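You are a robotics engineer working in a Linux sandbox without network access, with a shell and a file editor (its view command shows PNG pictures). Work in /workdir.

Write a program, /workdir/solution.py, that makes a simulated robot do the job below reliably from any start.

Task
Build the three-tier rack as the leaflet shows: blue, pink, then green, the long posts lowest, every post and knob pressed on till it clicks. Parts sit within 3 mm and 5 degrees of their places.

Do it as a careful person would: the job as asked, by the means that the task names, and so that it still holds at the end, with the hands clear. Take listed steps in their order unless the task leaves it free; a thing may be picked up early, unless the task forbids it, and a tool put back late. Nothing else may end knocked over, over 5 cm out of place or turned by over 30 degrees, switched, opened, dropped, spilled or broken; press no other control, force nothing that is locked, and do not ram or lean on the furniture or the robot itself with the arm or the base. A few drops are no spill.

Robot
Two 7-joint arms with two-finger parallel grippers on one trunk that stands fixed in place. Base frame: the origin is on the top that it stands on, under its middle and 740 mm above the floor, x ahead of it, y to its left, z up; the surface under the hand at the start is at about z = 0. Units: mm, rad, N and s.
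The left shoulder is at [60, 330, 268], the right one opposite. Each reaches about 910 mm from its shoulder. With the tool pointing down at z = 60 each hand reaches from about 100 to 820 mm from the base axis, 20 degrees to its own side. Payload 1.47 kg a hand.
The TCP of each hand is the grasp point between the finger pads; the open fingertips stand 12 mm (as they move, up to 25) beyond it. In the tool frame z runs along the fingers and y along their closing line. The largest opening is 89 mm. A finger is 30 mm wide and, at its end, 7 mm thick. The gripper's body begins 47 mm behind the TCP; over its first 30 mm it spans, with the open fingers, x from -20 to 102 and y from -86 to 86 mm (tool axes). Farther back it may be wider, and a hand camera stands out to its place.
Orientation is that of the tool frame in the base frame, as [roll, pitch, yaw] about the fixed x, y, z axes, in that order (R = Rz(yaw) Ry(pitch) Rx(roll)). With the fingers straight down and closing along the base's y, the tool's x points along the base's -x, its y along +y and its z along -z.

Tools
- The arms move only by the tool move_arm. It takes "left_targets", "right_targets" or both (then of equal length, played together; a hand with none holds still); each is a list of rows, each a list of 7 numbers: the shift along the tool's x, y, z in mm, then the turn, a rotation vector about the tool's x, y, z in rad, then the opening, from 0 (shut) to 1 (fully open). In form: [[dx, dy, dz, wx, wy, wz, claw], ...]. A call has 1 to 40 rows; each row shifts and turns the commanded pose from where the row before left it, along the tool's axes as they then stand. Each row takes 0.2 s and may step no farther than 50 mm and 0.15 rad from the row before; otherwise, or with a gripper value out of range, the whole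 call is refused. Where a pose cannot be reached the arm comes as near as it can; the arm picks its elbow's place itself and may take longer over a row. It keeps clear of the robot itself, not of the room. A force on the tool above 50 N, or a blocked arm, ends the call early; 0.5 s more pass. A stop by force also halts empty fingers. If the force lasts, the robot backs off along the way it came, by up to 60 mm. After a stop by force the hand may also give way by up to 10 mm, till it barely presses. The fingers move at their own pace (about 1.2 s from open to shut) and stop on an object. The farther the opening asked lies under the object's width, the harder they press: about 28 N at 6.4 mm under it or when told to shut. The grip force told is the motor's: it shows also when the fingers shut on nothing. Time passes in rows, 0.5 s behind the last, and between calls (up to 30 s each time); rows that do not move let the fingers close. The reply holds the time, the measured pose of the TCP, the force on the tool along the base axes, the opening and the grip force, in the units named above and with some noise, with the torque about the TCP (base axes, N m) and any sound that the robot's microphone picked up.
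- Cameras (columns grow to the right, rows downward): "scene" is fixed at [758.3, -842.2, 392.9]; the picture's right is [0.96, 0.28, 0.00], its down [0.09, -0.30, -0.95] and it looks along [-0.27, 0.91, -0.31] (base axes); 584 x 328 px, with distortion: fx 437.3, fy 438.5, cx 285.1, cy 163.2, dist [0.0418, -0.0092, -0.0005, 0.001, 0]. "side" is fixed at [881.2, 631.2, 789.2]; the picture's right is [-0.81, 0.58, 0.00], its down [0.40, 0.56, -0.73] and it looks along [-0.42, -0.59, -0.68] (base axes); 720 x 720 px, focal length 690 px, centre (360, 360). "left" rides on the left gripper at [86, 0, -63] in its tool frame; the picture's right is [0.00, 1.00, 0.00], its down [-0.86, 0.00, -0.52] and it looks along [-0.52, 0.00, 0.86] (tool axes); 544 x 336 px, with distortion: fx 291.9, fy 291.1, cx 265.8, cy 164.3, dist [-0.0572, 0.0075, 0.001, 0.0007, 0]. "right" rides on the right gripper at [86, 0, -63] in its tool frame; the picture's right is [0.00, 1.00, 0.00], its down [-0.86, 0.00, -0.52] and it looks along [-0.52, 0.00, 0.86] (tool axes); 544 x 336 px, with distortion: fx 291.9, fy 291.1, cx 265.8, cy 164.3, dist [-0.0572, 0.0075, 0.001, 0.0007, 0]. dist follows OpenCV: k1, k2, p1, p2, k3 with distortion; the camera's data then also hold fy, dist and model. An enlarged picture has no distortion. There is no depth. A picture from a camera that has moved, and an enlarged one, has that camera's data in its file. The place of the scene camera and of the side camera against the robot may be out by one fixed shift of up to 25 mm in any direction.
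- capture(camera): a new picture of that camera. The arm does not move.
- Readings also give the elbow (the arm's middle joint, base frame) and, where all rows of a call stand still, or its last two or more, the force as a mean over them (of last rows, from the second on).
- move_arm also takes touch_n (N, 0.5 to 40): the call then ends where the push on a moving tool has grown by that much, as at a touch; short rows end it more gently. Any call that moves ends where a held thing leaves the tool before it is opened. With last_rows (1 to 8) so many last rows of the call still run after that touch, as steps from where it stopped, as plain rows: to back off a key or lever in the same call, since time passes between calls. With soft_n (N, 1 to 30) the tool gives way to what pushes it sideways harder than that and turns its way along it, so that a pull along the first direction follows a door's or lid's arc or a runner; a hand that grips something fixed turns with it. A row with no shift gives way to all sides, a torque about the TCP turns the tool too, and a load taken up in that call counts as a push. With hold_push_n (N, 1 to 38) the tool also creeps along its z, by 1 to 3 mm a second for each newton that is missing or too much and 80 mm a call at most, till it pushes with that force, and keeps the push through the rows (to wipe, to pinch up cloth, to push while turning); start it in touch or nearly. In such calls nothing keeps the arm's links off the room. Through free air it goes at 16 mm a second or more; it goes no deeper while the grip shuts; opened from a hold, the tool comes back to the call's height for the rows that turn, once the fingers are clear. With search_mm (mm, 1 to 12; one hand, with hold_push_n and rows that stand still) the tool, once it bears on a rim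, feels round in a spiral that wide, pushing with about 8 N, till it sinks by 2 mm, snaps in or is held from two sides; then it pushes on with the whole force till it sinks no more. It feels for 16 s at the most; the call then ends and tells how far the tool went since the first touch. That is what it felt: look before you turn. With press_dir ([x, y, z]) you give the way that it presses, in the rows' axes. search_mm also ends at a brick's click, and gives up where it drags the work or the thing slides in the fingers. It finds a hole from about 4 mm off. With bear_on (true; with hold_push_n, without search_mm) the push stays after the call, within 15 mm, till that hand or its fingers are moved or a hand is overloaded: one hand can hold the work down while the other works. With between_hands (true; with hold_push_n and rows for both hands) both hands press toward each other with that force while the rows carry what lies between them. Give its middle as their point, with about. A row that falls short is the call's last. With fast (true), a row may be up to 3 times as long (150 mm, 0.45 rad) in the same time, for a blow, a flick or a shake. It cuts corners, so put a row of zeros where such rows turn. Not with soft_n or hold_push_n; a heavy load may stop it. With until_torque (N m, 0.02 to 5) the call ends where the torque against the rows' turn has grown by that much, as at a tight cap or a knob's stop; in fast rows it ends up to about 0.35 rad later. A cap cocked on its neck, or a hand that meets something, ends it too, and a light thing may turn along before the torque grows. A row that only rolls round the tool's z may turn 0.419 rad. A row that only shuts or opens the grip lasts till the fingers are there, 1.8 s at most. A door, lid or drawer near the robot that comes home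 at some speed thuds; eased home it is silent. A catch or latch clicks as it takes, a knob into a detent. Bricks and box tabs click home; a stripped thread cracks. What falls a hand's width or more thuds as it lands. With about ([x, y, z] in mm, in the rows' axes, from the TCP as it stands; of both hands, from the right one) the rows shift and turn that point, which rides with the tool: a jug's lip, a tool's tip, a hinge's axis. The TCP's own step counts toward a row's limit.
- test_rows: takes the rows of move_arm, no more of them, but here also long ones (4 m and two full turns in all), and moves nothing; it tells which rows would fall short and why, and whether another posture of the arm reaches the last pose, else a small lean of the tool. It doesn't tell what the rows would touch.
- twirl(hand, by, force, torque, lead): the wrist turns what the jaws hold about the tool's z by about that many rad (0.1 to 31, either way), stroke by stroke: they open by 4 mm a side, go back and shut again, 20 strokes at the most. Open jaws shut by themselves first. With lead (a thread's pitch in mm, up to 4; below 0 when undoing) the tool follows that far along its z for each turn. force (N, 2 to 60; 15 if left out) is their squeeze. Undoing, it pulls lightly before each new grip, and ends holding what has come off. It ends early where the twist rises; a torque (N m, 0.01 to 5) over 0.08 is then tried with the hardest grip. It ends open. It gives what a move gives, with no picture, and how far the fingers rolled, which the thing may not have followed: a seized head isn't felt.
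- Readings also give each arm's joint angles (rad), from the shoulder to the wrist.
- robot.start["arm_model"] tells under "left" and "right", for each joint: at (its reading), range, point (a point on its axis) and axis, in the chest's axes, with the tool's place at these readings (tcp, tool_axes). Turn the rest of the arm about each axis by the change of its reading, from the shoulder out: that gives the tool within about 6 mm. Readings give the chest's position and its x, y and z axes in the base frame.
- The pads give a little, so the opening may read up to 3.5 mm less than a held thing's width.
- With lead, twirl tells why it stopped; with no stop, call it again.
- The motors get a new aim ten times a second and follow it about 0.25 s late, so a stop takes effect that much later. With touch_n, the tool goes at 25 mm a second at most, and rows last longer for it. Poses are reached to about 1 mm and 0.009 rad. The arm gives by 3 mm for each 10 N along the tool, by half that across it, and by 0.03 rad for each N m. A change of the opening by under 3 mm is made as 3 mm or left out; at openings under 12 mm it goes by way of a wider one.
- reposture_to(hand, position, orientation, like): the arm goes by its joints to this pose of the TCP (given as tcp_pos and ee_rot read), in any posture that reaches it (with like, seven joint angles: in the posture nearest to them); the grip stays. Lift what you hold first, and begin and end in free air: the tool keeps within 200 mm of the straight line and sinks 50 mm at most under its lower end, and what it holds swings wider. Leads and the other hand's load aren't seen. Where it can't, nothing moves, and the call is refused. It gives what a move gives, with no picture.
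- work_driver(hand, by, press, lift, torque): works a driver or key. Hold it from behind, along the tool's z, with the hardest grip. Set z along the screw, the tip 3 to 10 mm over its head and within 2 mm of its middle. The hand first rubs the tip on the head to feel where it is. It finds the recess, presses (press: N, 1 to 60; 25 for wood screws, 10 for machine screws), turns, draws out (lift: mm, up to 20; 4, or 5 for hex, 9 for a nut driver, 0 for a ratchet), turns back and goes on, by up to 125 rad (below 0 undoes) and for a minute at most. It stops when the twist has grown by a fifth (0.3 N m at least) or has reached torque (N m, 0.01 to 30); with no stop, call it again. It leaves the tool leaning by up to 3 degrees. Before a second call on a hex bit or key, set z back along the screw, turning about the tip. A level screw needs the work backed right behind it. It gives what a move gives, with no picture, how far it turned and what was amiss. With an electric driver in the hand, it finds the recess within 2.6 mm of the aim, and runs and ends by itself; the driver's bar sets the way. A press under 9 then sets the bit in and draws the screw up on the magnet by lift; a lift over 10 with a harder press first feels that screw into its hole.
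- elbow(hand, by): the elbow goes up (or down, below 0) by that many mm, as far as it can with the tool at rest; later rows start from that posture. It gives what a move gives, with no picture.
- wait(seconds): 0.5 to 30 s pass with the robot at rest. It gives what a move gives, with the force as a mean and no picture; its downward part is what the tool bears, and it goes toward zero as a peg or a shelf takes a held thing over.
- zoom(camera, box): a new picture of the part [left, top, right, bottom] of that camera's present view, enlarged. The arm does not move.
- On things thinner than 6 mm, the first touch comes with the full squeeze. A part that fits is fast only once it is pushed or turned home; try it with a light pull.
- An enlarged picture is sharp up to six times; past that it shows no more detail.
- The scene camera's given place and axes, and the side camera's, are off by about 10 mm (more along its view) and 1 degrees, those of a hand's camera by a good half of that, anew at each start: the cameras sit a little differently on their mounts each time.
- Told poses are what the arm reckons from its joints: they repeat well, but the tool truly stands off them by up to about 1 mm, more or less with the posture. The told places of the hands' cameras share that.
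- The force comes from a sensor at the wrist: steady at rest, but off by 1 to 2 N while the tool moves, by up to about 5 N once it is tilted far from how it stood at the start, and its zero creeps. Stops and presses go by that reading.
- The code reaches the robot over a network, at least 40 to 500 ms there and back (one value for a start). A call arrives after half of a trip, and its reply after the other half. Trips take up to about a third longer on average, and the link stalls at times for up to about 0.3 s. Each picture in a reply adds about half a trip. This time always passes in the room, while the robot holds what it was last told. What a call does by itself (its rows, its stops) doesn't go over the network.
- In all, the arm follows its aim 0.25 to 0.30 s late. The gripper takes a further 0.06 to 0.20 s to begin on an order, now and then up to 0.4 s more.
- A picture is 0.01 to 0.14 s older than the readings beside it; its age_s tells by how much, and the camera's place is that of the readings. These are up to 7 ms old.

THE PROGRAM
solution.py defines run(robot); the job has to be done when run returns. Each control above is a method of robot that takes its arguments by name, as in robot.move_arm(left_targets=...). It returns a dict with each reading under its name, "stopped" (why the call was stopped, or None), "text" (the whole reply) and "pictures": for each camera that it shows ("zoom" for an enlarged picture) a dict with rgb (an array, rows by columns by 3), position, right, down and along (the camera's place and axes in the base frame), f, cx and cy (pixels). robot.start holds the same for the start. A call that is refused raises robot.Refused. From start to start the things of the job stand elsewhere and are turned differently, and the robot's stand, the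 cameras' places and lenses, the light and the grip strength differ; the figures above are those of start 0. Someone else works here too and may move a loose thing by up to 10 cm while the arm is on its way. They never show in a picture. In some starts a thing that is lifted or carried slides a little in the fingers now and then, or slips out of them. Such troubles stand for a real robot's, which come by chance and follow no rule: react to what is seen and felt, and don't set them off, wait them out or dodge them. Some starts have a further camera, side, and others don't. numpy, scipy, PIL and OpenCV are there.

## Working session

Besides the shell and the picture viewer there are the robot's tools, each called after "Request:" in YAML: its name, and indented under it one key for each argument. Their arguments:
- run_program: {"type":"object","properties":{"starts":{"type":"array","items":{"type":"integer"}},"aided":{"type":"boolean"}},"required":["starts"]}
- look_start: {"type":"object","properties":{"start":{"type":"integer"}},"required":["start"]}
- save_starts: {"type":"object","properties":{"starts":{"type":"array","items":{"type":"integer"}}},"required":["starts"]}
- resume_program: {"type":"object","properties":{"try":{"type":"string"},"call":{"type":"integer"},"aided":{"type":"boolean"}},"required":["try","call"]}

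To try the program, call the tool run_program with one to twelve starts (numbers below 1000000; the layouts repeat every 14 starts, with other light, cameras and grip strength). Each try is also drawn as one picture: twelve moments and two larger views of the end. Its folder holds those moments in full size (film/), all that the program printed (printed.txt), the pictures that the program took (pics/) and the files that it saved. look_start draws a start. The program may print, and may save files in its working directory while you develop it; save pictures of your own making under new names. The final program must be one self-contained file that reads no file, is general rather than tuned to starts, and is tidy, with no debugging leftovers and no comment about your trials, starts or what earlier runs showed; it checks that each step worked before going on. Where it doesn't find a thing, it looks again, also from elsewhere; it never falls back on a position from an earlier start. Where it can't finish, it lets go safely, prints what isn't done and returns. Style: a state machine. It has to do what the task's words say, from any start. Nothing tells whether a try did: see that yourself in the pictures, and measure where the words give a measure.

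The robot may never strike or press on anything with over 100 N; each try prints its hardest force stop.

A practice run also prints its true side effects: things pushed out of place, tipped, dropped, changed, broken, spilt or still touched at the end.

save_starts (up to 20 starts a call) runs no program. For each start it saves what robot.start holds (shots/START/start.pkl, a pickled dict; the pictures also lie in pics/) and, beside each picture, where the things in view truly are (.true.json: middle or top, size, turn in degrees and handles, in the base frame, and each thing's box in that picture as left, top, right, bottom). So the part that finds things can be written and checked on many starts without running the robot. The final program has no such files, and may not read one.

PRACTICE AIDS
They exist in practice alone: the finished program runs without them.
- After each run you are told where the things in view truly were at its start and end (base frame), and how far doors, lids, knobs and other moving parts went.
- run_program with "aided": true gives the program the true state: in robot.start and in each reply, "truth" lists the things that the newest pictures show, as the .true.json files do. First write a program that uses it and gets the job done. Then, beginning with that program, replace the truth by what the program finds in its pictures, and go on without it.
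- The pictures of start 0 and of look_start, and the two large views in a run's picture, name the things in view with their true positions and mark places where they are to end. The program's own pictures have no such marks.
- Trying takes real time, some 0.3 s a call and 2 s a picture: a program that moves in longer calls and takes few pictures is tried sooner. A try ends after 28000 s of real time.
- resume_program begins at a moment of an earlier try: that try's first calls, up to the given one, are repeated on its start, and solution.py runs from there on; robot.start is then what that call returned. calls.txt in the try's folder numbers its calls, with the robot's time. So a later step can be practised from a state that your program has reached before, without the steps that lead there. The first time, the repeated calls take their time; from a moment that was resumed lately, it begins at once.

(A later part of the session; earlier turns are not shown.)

View /workdir/v/side_a.png

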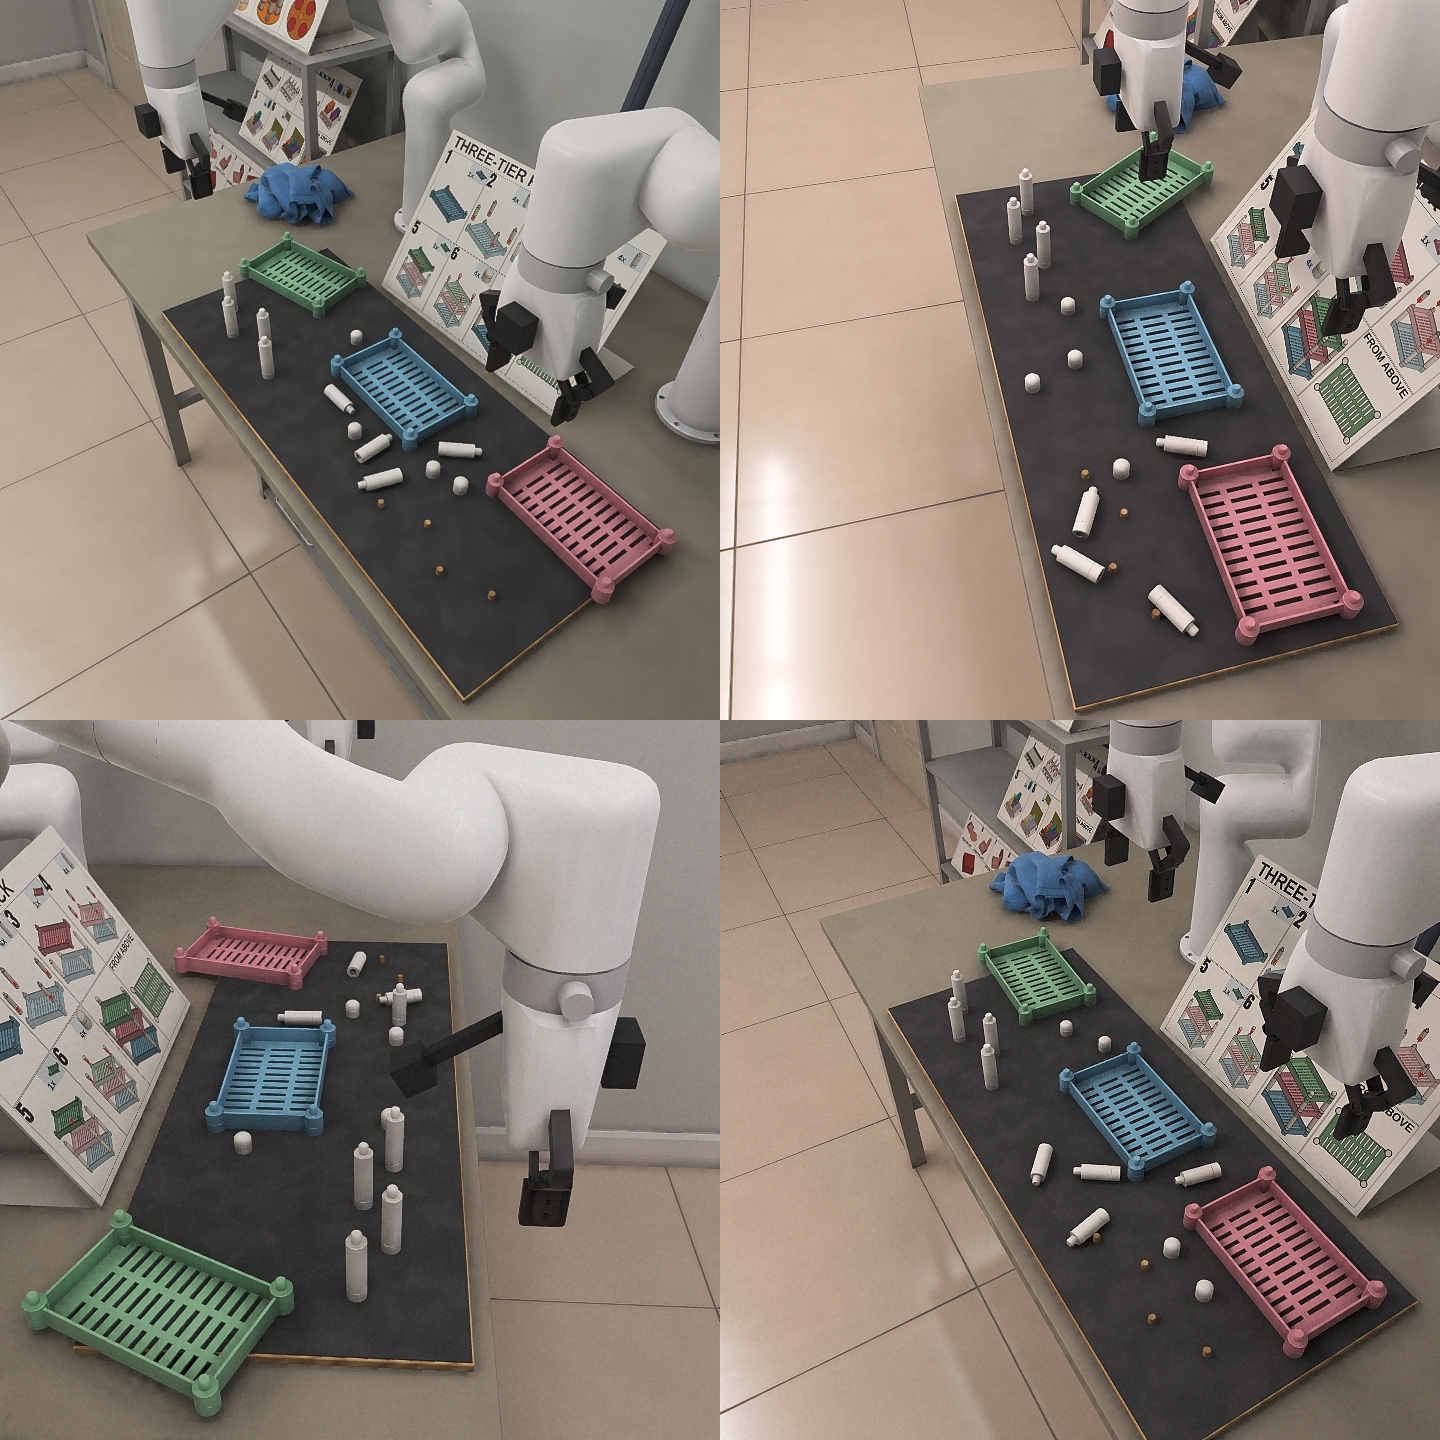

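View /workdir/v/side_b.png

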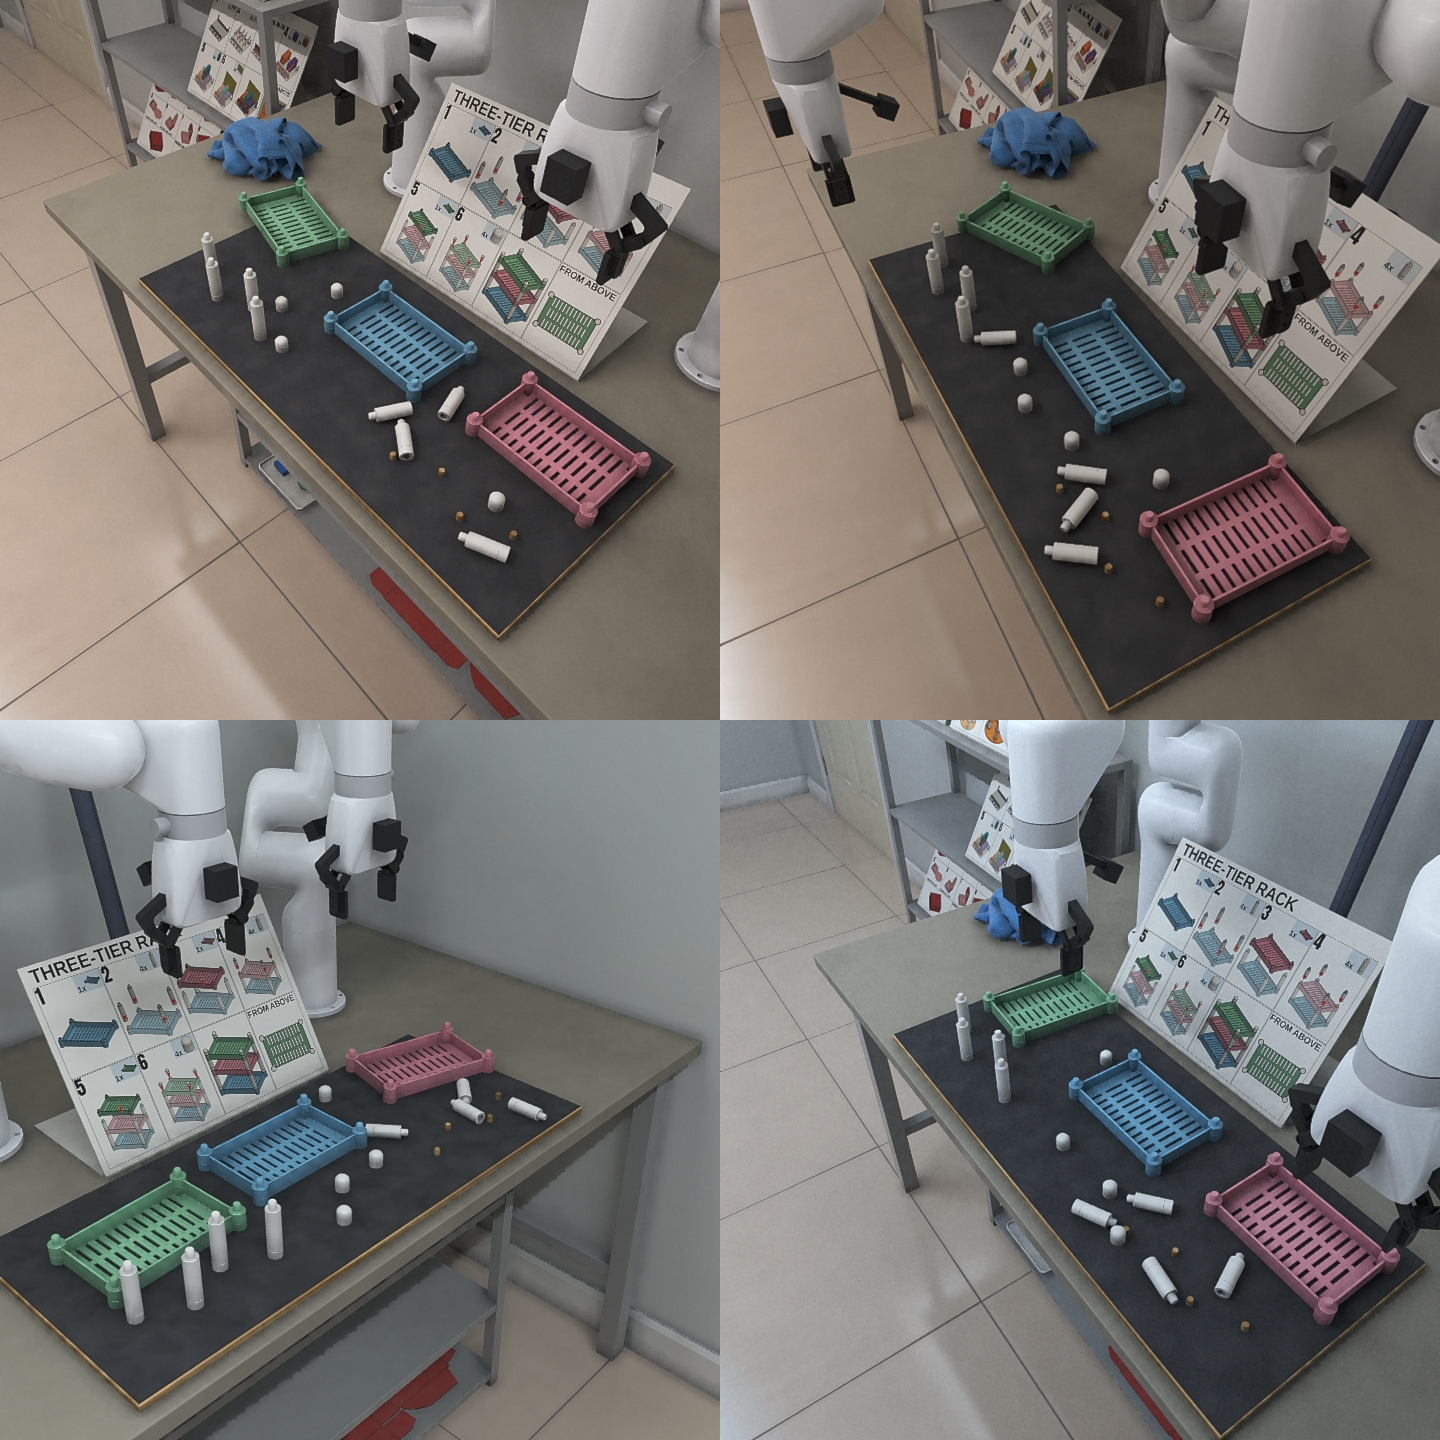

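View /workdir/v/side_c.png

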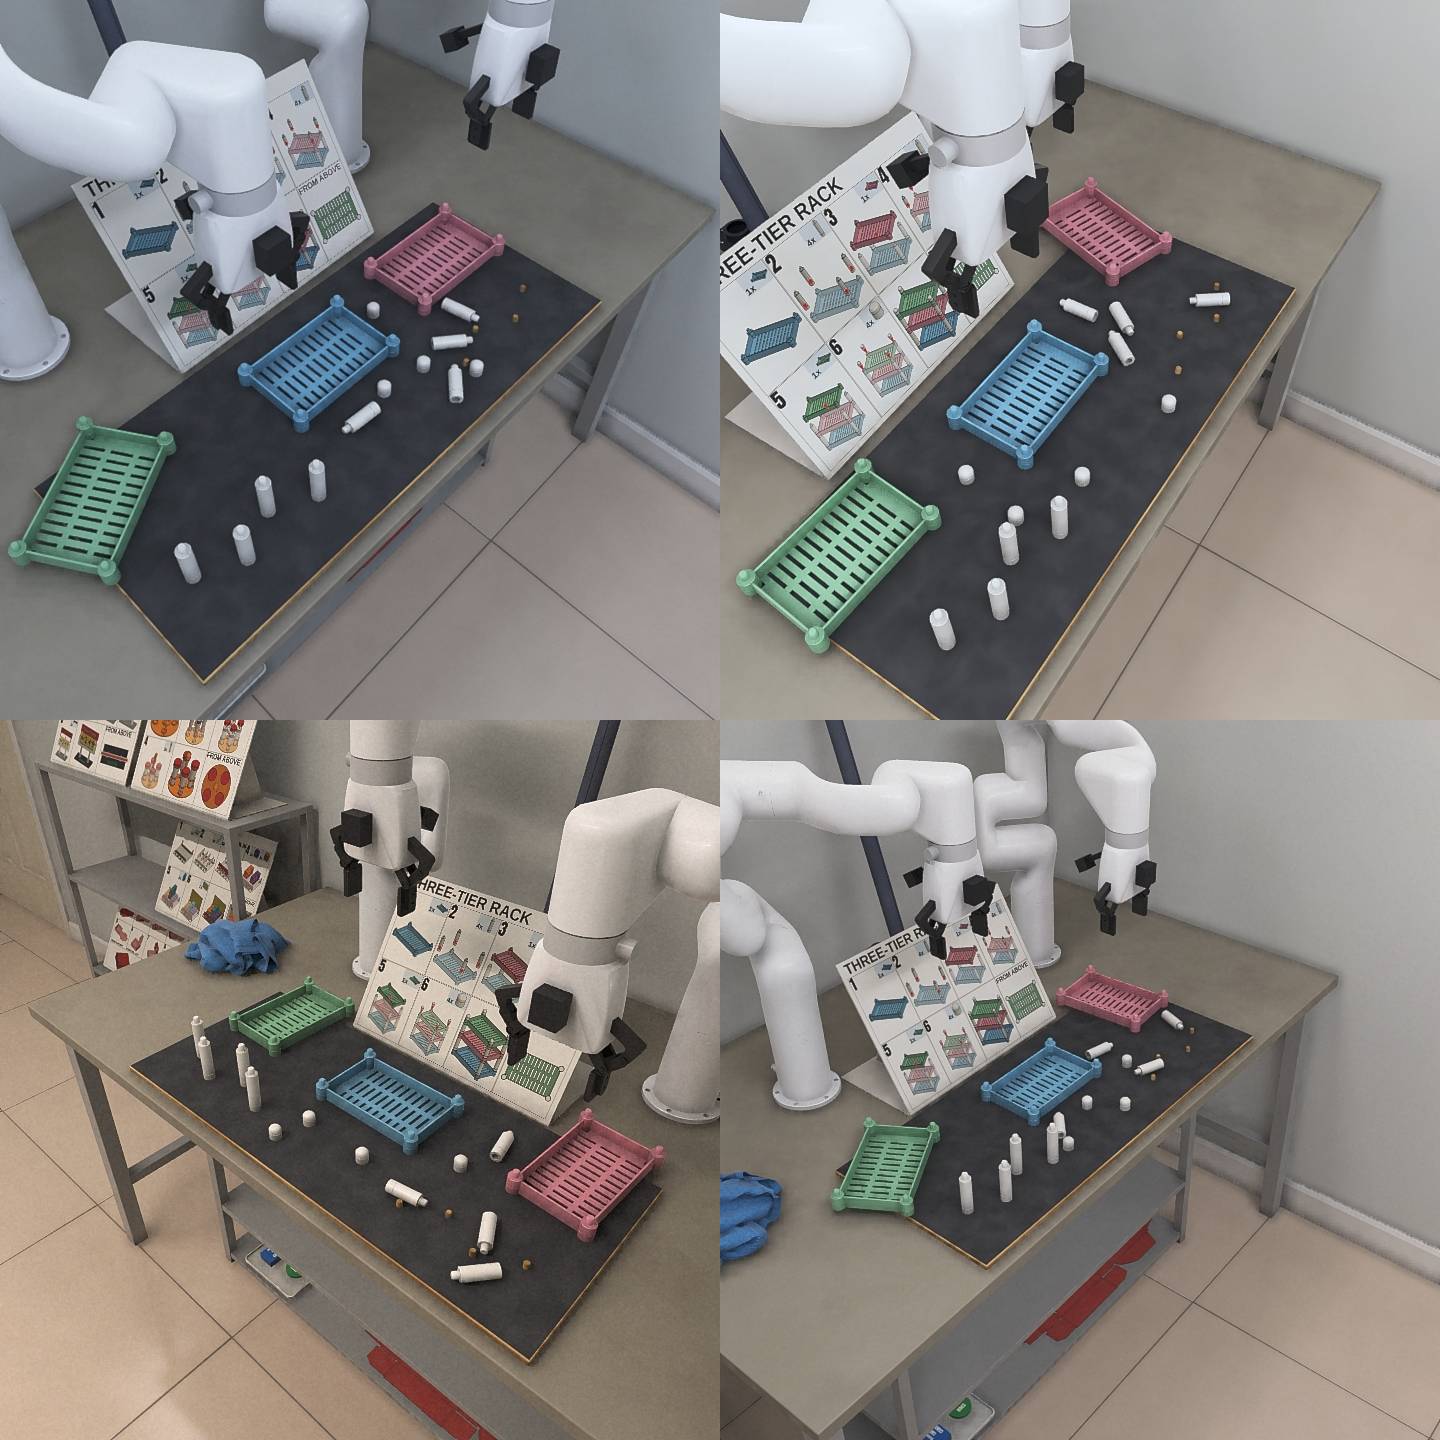

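View /workdir/v/side_d.png

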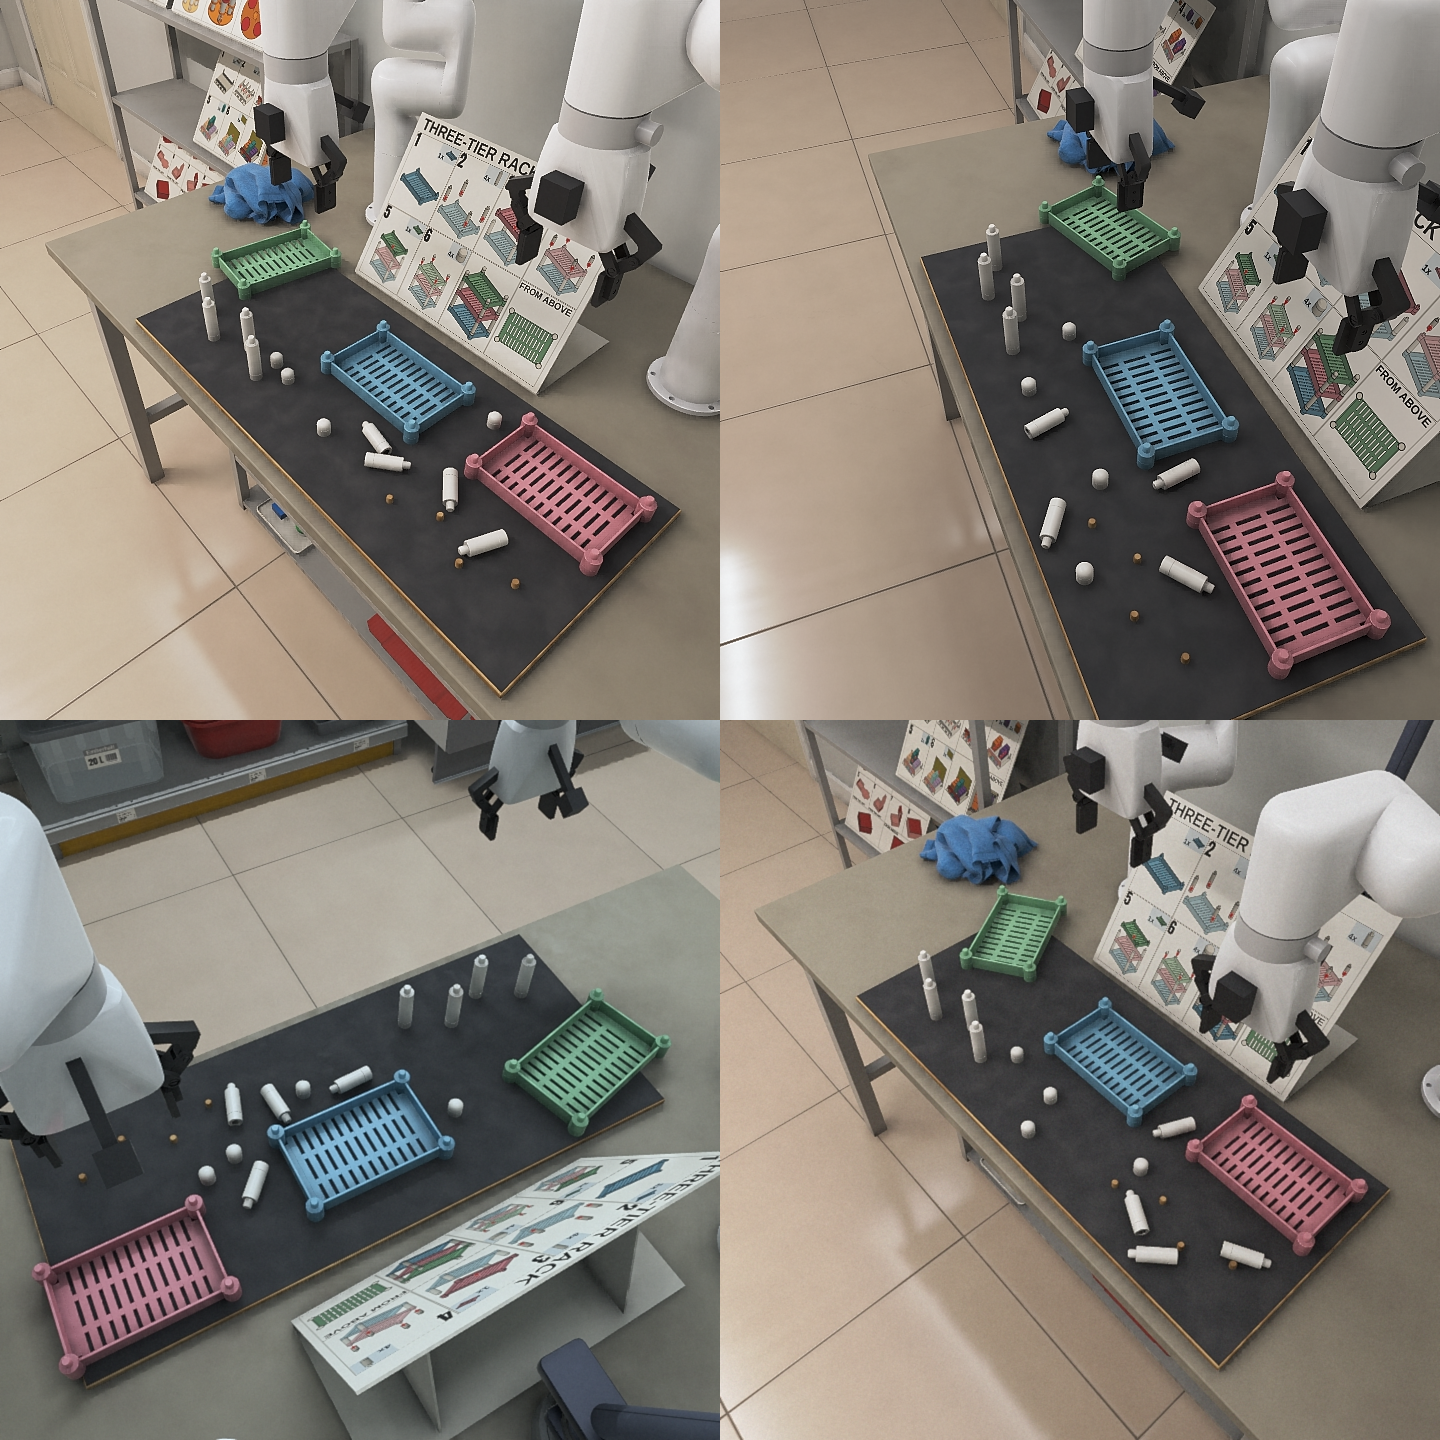

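```bash
cd /workdir; cat > solution.py <<'EOF'
import numpy as np, time, os, sys
from scipy.spatial.transform import Rotation as Rot
def down(yaw):
    return Rot.from_euler('xyz',[np.pi,0,yaw]).as_matrix()
def run(robot):
    print(os.getcwd(), os.listdir('.'), sys.version, [a for a in dir(robot) if not a.startswith('_')])
    st={'r':robot.start}
    def pose(h):
        r=st['r']; return np.array(r[h+'_tcp_pos']),Rot.from_euler('xyz',r[h+'_ee_rot']).as_matrix()
    def move(h,p,R,g=1,**kw):
        p0,R0=pose(h); p=np.array(p,float)
        w=Rot.from_matrix(R0.T@R).as_rotvec()
        n=int(max(1,np.ceil(np.linalg.norm(p-p0)/40),np.ceil(np.linalg.norm(w)/0.14)))
        rows=[];Rc=R0
        for i in range(n):
            rows.append([*map(float,Rc.T@(p-p0)/n),*map(float,w/n),g]); Rc=Rc@Rot.from_rotvec(w/n).as_matrix()
        t=time.time()
        st['r']=robot.move_arm(**{h+'_targets':rows},**kw)
        print('move',n,'rows real',round(time.time()-t,2),list(st['r']['pictures']));print(st['r']['text'])
    def zoom(cam,box):
        t=time.time(); r=robot.zoom(camera=cam,box=[int(b) for b in box]); z=r['pictures']['zoom']
        print('zoom',cam,box,round(time.time()-t,2),{a:(b if a!='rgb' else b.shape) for a,b in z.items()}, list(r)); print(r['text']); return r
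    def zoom_at(h,P,half):
        p,R=pose(h); q=R.T@(np.array(P)-p)-[86,0,-63]
        c=np.array([[0,1,0],[-.8567,0,-.5157],[-.5157,0,.8567]])@q
        u,v=265.8+291.9*c[0]/c[2],164.3+291.1*c[1]/c[2]
        try: zoom(h,[u-half,v-half,u+half,v+half])
        except robot.Refused as e: print('refused',e)
    print(robot.start.get('truth'))
    zoom('side',[385,110,685,410])
    zoom('side',[250,90,430,270])
    t=time.time(); r=robot.capture(camera='left'); print(time.time()-t, r['text'], list(r))
    move('left',[500,200,130],down(np.pi))
    robot.capture(camera='left')
    zoom_at('left',[465,135,35],40)
    zoom_at('left',[510,181,22],50)
    zoom_at('left',[575,197,22],28)
    zoom('left',[0,0,544,336])
    zoom('left',[100,100,400,160])
    move('left',[500,200,130],down(np.pi),g=19/89)
    robot.capture(camera='left')
    r=robot.test_rows(left_targets=[[0,0,0,0,0,-3.0,1],[0,0,0,0,0,-3.0,1],[-600,0,0,0,0,0,1]]); print(r)
    r=robot.wait(seconds=0.5); print(r)
EOF
```

```text
(no output)
```

Request:
run_program:
  starts: [7]
  aided: true

```text
start 7: the program ran to its end; ended at 11 s after 14 calls; force stops 0; side effects: none; picture: runs/002_start7/film.png
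truly, at the start (base frame, mm): pink rack tier middle [390.0, 325.0, 30.0], turned 90.0 degrees; green rack tier middle [376.0, -254.0, 30.0], turned -5.0 degrees; long post middle [560.0, -105.0, 52.0], turned -90.0 degrees; long post middle [530.0, -165.0, 52.0], turned -90.0 degrees; long post middle [560.0, -225.0, 52.0], turned -90.0 degrees; long post middle [530.0, -285.0, 52.0], turned -90.0 degrees; short post middle [498.0, 319.0, 22.0], turned -156.0 degrees; short post middle [580.0, 155.0, 22.0], turned 116.0 degrees; short post middle [573.0, 278.0, 22.0], turned 81.0 degrees; short post middle [510.0, 181.0, 22.0], turned -51.0 degrees; rack knob middle [539.0, 133.0, 23.0], turned -22.0 degrees; rack knob middle [542.0, 27.0, 23.0], turned -152.0 degrees; rack knob middle [382.0, -83.0, 23.0], turned 92.0 degrees; rack knob middle [575.0, 197.0, 23.0], turned 61.0 degrees; blue rack tier middle [410.0, 45.0, 30.0], turned 90.0 degrees; black kit board middle [460.0, 45.0, 11.0], turned 90.0 degrees
truly, at the end (base frame, mm): pink rack tier middle [390.0, 325.0, 30.0], turned 90.0 degrees; green rack tier middle [376.0, -254.0, 30.0], turned -5.0 degrees; long post middle [560.0, -105.0, 52.0], turned -90.0 degrees; long post middle [530.0, -165.0, 52.0], turned -90.0 degrees; long post middle [560.0, -225.0, 52.0], turned -90.0 degrees; long post middle [530.0, -285.0, 52.0], turned -90.0 degrees; short post middle [498.0, 319.0, 22.0], turned -156.0 degrees; short post middle [580.0, 155.0, 22.0], turned 116.0 degrees; short post middle [573.0, 278.0, 22.0], turned 81.0 degrees; short post middle [510.0, 181.0, 22.0], turned -51.0 degrees; rack knob middle [539.0, 133.0, 23.0], turned -22.0 degrees; rack knob middle [542.0, 27.0, 23.0], turned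 -152.0 degrees; rack knob middle [382.0, -83.0, 23.0], turned 92.0 degrees; rack knob middle [575.0, 197.0, 23.0], turned 61.0 degrees; black kit board middle [460.0, 45.0, 11.0], turned 90.0 degrees; blue rack tier middle [410.0, 45.0, 30.0], turned 90.0 degrees
rip_width': 88.9, 'right_grasp_force': 0.0, 'right_joint angles': [0.298, 0.066, 0.246, 1.847, -0.017, 1.23, -2.592], 'right_elbow': [123.1, -297.0, 557.0], 'chest position': [-0.0, -0.0, 268.0], 'chest axes': [[1.0, 0.0, 0.0], [0.0, 1.0, 0.0], [0.0, 0.0, 1.0]], 'truth': [{'name': 'pink rack tier', 'centre': [390.0, 325.0, 30.0], 'size': [205.0, 135.0, 36.0], 'yaw': 90.0, 'tilt': 0, 'foot_top_z': [12.0, 48.0]}, {'name': 'green rack tier', 'centre': [376.0, -254.0, 30.0], 'size': [205.0, 135.0, 36.0], 'yaw': -5.0, 'tilt': 0, 'foot_top_z': [12.0, 48.0]}, {'name': 'long post', 'centre': [560.0, -105.0, 52.0], 'size': [19.0, 19.0, 80.0], 'yaw': -90.0, 'tilt': 0, 'foot_top_z': [12.0, 92.0]}, {'name': 'long post', 'centre': [530.0, -165.0, 52.0], 'size': [19.0, 19.0, 80.0], 'yaw': -90.0, 'tilt': 0, 'foot_top_z': [12.0, 92.0]}, {'name': 'long post', 'centre': [560.0, -225.0, 52.0], 'size': [19.0, 19.0, 80.0], 'yaw': -90.0, 'tilt': 0, 'foot_top_z': [12.0, 92.0]}, {'name': 'long post', 'centre': [530.0, -285.0, 52.0], 'size': [19.0, 19.0, 80.0], 'yaw': -90.0, 'tilt': 0, 'foot_top_z': [12.0, 92.0]}, {'name': 'short post', 'centre': [498.0, 319.0, 22.0], 'size': [19.0, 19.0, 60.0], 'yaw': -156.0, 'tilt': 90, 'foot_top_z': [12.0, 31.0]}, {'name': 'short post', 'centre': [580.0, 155.0, 22.0], 'size': [19.0, 19.0, 60.0], 'yaw': 116.0, 'tilt': 90, 'foot_top_z': [12.0, 31.0]}, {'name': 'short post', 'centre': [573.0, 278.0, 22.0], 'size': [19.0, 19.0, 60.0], 'yaw': 81.0, 'tilt': 90, 'foot_top_z': [12.0, 31.0]}, {'name': 'short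 post', 'centre': [510.0, 181.0, 22.0], 'size': [19.0, 19.0, 60.0], 'yaw': -51.0, 'tilt': 90, 'foot_top_z': [12.0, 31.0]}, {'name': 'rack knob', 'centre': [539.0, 133.0, 23.0], 'size': [19.0, 19.0, 22.0], 'yaw': -22.0, 'tilt': 0, 'foot_top_z': [12.0, 34.0]}, {'name': 'rack knob', 'centre': [542.0, 27.0, 23.0], 'size': [19.0, 19.0, 22.0], 'yaw': -152.0, 'tilt': 0, 'foot_top_z': [12.0, 34.0]}, {'name': 'rack knob', 'centre': [382.0, -83.0, 23.0], 'size': [19.0, 19.0, 22.0], 'yaw': 92.0, 'tilt': 0, 'foot_top_z': [12.0, 34.0]}, {'name': 'rack knob', 'centre': [575.0, 197.0, 23.0], 'size': [19.0, 19.0, 22.0], 'yaw': 61.0, 'tilt': 0, 'foot_top_z': [12.0, 34.0]}, {'name': 'black kit board', 'centre': [460.0, 45.0, 11.0], 'size': [800.0, 350.0, 21.0], 'yaw': 90.0, 'tilt': 0, 'foot_top_z': [0.0, 21.0]}, {'name': 'blue rack tier', 'centre': [410.0, 45.0, 30.0], 'size': [205.0, 135.0, 36.0], 'yaw': 90.0, 'tilt': 0, 'foot_top_z': [12.0, 48.0]}], 'pictures': {}}
```

```bash
cd /workdir; ls -R runs/002_start7; cat runs/002_start7/calls.txt; cut -c1-700 runs/002_start7/printed.txt
```

```text
runs/002_start7:
calls.txt
film
film.png
pics
printed.txt
solution.py

runs/002_start7/film:
00_0s.png
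01_0s.png
02_5s.png
03_5s.png
04_5s.png
05_5s.png
06_11s.png
07_11s.png
08_11s.png
09_11s.png
10_11s.png
11_11s.png

runs/002_start7/pics:
000_left.json
000_left.png
000_right.json
000_right.png
000_scene.json
000_scene.png
000_side.json
000_side.png
001_zoom.json
001_zoom.png
002_zoom.json
002_zoom.png
003_left.json
003_left.png
005_left.json
005_left.png
006_zoom.json
006_zoom.png
007_zoom.json
007_zoom.png
009_zoom.json
009_zoom.png
010_zoom.json
010_zoom.png
011_zoom.json
011_zoom.png
013_left.json
013_left.png
1 0.2 s zoom
2 0.6 s zoom
3 1.0 s capture
4 4.2 s move_arm
5 4.4 s capture
6 4.9 s zoom
7 5.2 s zoom
8 5.7 s zoom
9 6.1 s zoom
10 6.5 s zoom
11 9.3 s move_arm
12 9.6 s capture
13 10.0 s test_rows
14 11.3 s wait
/workdir/runs/002_start7 ['.link', 'solution.py', 'printed.txt', 'pics'] 3.13.15 (main, Aug  5 2026, 12:25:43) [GCC 15.3.0] ['Refused', 'start']
[{'name': 'pink rack tier', 'centre': [390.0, 325.0, 30.0], 'size': [205.0, 135.0, 36.0], 'yaw': 90.0, 'tilt': 0, 'foot_top_z': [12.0, 48.0]}, {'name': 'green rack tier', 'centre': [376.0, -254.0, 30.0], 'size': [205.0, 135.0, 36.0], 'yaw': -5.0, 'tilt': 0, 'foot_top_z': [12.0, 48.0]}, {'name': 'long post', 'centre': [560.0, -105.0, 52.0], 'size': [19.0, 19.0, 80.0], 'yaw': -90.0, 'tilt': 0, 'foot_top_z': [12.0, 92.0]}, {'name': 'long post', 'centre': [530.0, -165.0, 52.0], 'size': [19.0, 19.0, 80.0], 'yaw': -90.0, 'tilt': 0, 'foot_top_z': [12.0, 92.0]}, {'name': 'long post', 'centre': [560.0, -225.0, 52.0], 'size': [19.0, 19.0, 80.0], 'yaw': -90.0, 'tilt': 0, 'foot_top_z': [12.0, 92.0]}, {'
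zoom side [385, 110, 685, 410] 1.15 {'position': array([895.1, 592.1, 749.9]), 'right': array([-0.8033,  0.5956,  0.    ]), 'down': array([ 0.4067,  0.5485, -0.7306]), 'along': array([-0.4352, -0.5869, -0.6828]), 'f': 1650.7, 'cx': -60.0, 'cy': 600.0, 'age_s': 0.101, 'rgb': (720, 720, 3)} ['stopped', 'text', '2.40 times; it has an f, cx and cy of its own', 'truth', 'pictures']
2.40 times; it has an f, cx and cy of its own
zoom side [250, 90, 430, 270] 1.41 {'position': array([895.1, 592.1, 749.9]), 'right': array([-0.8033,  0.5956,  0.    ]), 'down': array([ 0.4067,  0.5485, -0.7306]), 'along': array([-0.4352, -0.5869, -0.6828]), 'f': 2751.2, 'cx': 440.0, 'cy': 1080.0, 'age_s': 0.112, 'rgb': (720, 720, 3)} ['stopped', 'text', '4.00 times; it has an f, cx and cy of its own', 'truth', 'pictures']
4.00 times; it has an f, cx and cy of its own
0.7521932125091553 taken ['stopped', 'text', 'taken', 'truth', 'pictures']
move 7 rows real 2.34 []
t: 4.2
left_tcp_pos: [499.6, 200.3, 130.1]
left_ee_rot: [3.142, 0.0, -3.141]
left_wrist_force: [0.2, 0.0, -0.1]
left_torque: [0.0, 0.03, 0.0]
left_grip_width: 88.9
left_grasp_force: 0.0
left_joint angles: [-1.545, -0.428, 1.763, 2.204, 0.536, 0.923, 3.033]
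left_elbow: [107.9, 198.1, 529.9]
right_tcp_pos: [486.0, -76.2, 269.0]
right_ee_rot: [3.142, 0.0, 3.142]
right_wrist_force: [0.0, 0.0, 0.0]
right_torque: [0.01, 0.01, 0.0]
right_grip_width: 88.9
right_grasp_force: 0.0
right_joint angles: [0.298, 0.066, 0.246, 1.847, -0.017, 1.23, -2.592]
right_elbow: [123.1, -297.0, 557.0]
left joints allow a turn about the tool's z of: [6.283, -0.349]
chest position: [-0.0, -0.0, 268.0]
chest axes: [[1.0, 0.0, 0.0], [0.0, 1.0, 0.0], [0.0, 0.0, 1.0]]
zoom left [np.float64(108.21251560787704), np.float64(56.81637831059133), np.float64(188.21251560787704), np.float64(136.81637831059135)] 0.68 {'position': array([413.3, 201.3, 193.4]), 'right': array([-2.e-04,  1.e+00,  0.e+00]), 'down': array([8.567e-01, 2.000e-04, 5.159e-01]), 'along': array([ 5.159e-01,  1.000e-04, -8.567e-01]), 'f': 1170.1, 'cx': 753.7, 'cy': 447.3, 'age_s': 0.089, 'rgb': (333, 544, 3)} ['stopped', 'text', '4.01 times; it has an f, cx and cy of its own', 'truth', 'pictures']
4.01 times; it has an f, cx and cy of its own
zoom left [np.float64(187.15640412948267), np.float64(105.90011697112163), np.float64(287.15640412948267), np.float64(205.90011697112163)] 0.61 {'position': array([413.3, 201.3, 193.4]), 'right': array([-2.e-04,  1.e+00,  1.e-04]), 'down': array([8.567e-01, 1.000e-04, 5.159e-01]), 'along': array([ 5.159e-01,  2.000e-04, -8.567e-01]), 'f': 962.8, 'cx': 367.8, 'cy': 197.5, 'age_s': 0.114, 'rgb': (333, 544, 3)} ['stopped', 'text', '3.30 times; it has an f, cx and cy of its own', 'truth', 'pictures']
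3.30 times; it has an f, cx and cy of its own
zoom left [np.float64(233.60768018882465), np.float64(199.67486666679773), np.float64(289.60768018882465), np.float64(255.67486666679773)] 0.75 {'position': array([413.3, 201.3, 193.4]), 'right': array([-2.e-04,  1.e+00,  1.e-04]), 'down': array([8.567e-01, 2.000e-04, 5.158e-01]), 'along': array([ 5.158e-01,  2.000e-04, -8.567e-01]), 'f': 1715.0, 'cx': 300.5, 'cy': -204.5, 'age_s': 0.092, 'rgb': (333, 544, 3)} ['stopped', 'text', '5.88 times; it has an f, cx and cy of its own', 'truth', 'pictures']
5.88 times; it has an f, cx and cy of its own
zoom left [0, 0, 544, 336] 0.67 {'position': array([413.3, 201.3, 193.4]), 'right': array([-2.e-04,  1.e+00,  1.e-04]), 'down': array([8.567e-01, 1.000e-04, 5.158e-01]), 'along': array([ 5.158e-01,  2.000e-04, -8.567e-01]), 'f': 269.8, 'cx': 266.0, 'cy': 163.2, 'age_s': 0.103, 'rgb': (333, 544, 3)} ['stopped', 'text', '0.92 times; it has an f, cx and cy of its own', 'truth', 'pictures']
0.92 times; it has an f, cx and cy of its own
zoom left [100, 100, 400, 160] 0.63 {'position': array([413.3, 201.3, 193.4]), 'right': array([-3.e-04,  1.e+00,  0.e+00]), 'down': array([8.567e-01, 2.000e-04, 5.159e-01]), 'along': array([ 5.159e-01,  2.000e-04, -8.567e-01]), 'f': 519.3, 'cx': 301.7, 'cy': 228.9, 'age_s': 0.114, 'rgb': (333, 544, 3)} ['stopped', 'text', '1.78 times; it has an f, cx and cy of its own', 'truth', 'pictures']
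1.78 times; it has an f, cx and cy of its own
move 1 rows real 1.86 []
t: 9.3
left_tcp_pos: [499.7, 199.9, 130.5]
left_ee_rot: [3.14, 0.0, 3.14]
left_wrist_force: [0.1, -0.1, -0.1]
left_torque: [0.01, 0.01, 0.0]
left_grip_width: 18.5
left_grasp_force: 0.0
left_joint angles: [-1.534, -0.454, 1.747, 2.201, 0.564, 0.937, 3.014]
left_elbow: [106.9, 191.3, 527.1]
right_tcp_pos: [486.0, -76.3, 269.0]
right_ee_rot: [3.142, 0.0, 3.142]
right_wrist_force: [-0.1, 0.0, 0.0]
right_torque: [0.0, -0.02, 0.0]
right_grip_width: 88.9
right_grasp_force: 0.1
right_joint angles: [0.298, 0.066, 0.246, 1.847, -0.017, 1.23, -2.592]
right_elbow: [123.1, -297.0, 557.0]
left joints allow a turn about the tool's z of: [6.283, -0.349]
chest position: [-0.0, -0.0, 268.0]
chest axes: [[1.0, 0.0, 0.0], [0.0, 1.0, 0.0], [0.0, 0.0, 1.0]]
{'stopped': None, 'text': 'left hand would fall short: row 1, 2, 3 (row 1: joint 7 at its end (1 is at the shoulder); short by 1.0 mm and 2.496 rad; no clear posture reaches the last pose from here)', 'left hand would fall short': 'row 1, 2, 3 (row 1: joint 7 at its end (1 is at the shoulder); short by 1.0 mm and 2.496 rad; no clear posture reaches the last pose from here)', 'truth': [{'name': 'pink rack tier', 'centre': [390.0, 325.0, 30.0], 'size': [205.0, 135.0, 36.0], 'yaw': 90.0, 'tilt': 0, 'foot_top_z': [12.0, 48.0]}, {'name': 'green rack tier', 'centre': [376.0, -254.0, 30.0], 'size': [205.0, 135.0, 36.0], 'yaw': -5.0, 'tilt': 0, 'foot_top_z': [12.0, 48.0]}, {'name': 'long post', 'cen
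{'stopped': None, 'text': 't: 11.3\nleft_tcp_pos: [499.6, 200.0, 130.4]\nleft_ee_rot: [3.14, 0.0, 3.14]\nleft_wrist_force: [-0.1, -0.1, -0.1]\nleft_mean force: [-0.05, -0.04, 0.02]\nleft_torque: [0.01, -0.01, 0.0]\nleft_grip_width: 18.5\nleft_grasp_force: 0.1\nleft_joint angles: [-1.534, -0.454, 1.747, 2.201, 0.564, 0.937, 3.014]\nleft_elbow: [106.9, 191.3, 527.1]\nright_tcp_pos: [486.0, -76.3, 269.0]\nright_ee_rot: [3.142, 0.0, 3.142]\nright_wrist_force: [0.0, 0.1, 0.0]\nright_mean force: [-0.05, 0.01, 0.0]\nright_torque: [-0.01, -0.01, 0.0]\nright_grip_width: 88.9\nright_grasp_force: 0.0\nright_joint angles: [0.298, 0.066, 0.246, 1.847, -0.017, 1.23, -2.592]\nright_elbow: [123.1, -297.0, 5
```

View /workdir/runs/002_start7/film.png

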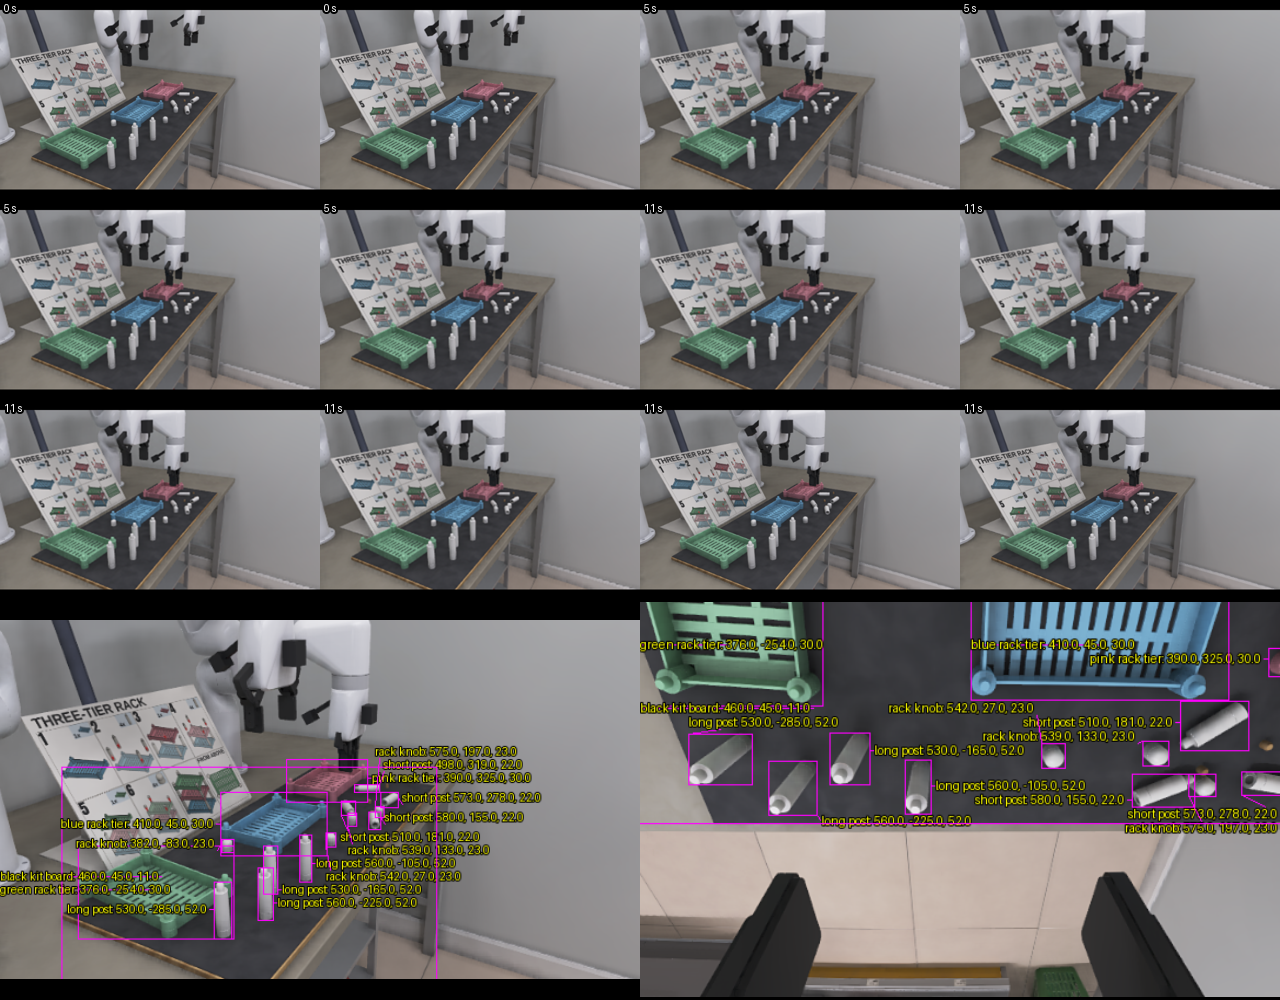

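```bash
cd /workdir; cat > mont.py <<'EOF'
import sys
from PIL import Image, ImageDraw
def mont(files,out,cols=2,scale=1.0):
    ims=[Image.open(f).convert('RGB') for f in files]
    ims=[i.resize((int(i.width*scale),int(i.height*scale)),Image.LANCZOS) for i in ims]
    w=max(i.width for i in ims);h=max(i.height for i in ims)
    W=Image.new('RGB',(w*min(cols,len(ims)),h*((len(ims)+cols-1)//cols)))
    for k,i in enumerate(ims):
        ImageDraw.Draw(i).text((2,2),'/'.join(files[k].split('/')[1:]),fill=(255,255,0))
        W.paste(i,((k%cols)*w,(k//cols)*h))
    W.save(out)
if __name__=='__main__':
    mont(sys.argv[4:],sys.argv[1],int(sys.argv[2]),float(sys.argv[3]))
EOF
P=runs/002_start7/pics; python3 mont.py v/a.png 2 1 $P/001_zoom.png $P/002_zoom.png; python3 mont.py v/b.png 2 1.2 $P/005_left.png $P/006_zoom.png $P/007_zoom.png $P/009_zoom.png $P/010_zoom.png $P/013_left.png
```

```text
(no output)
```

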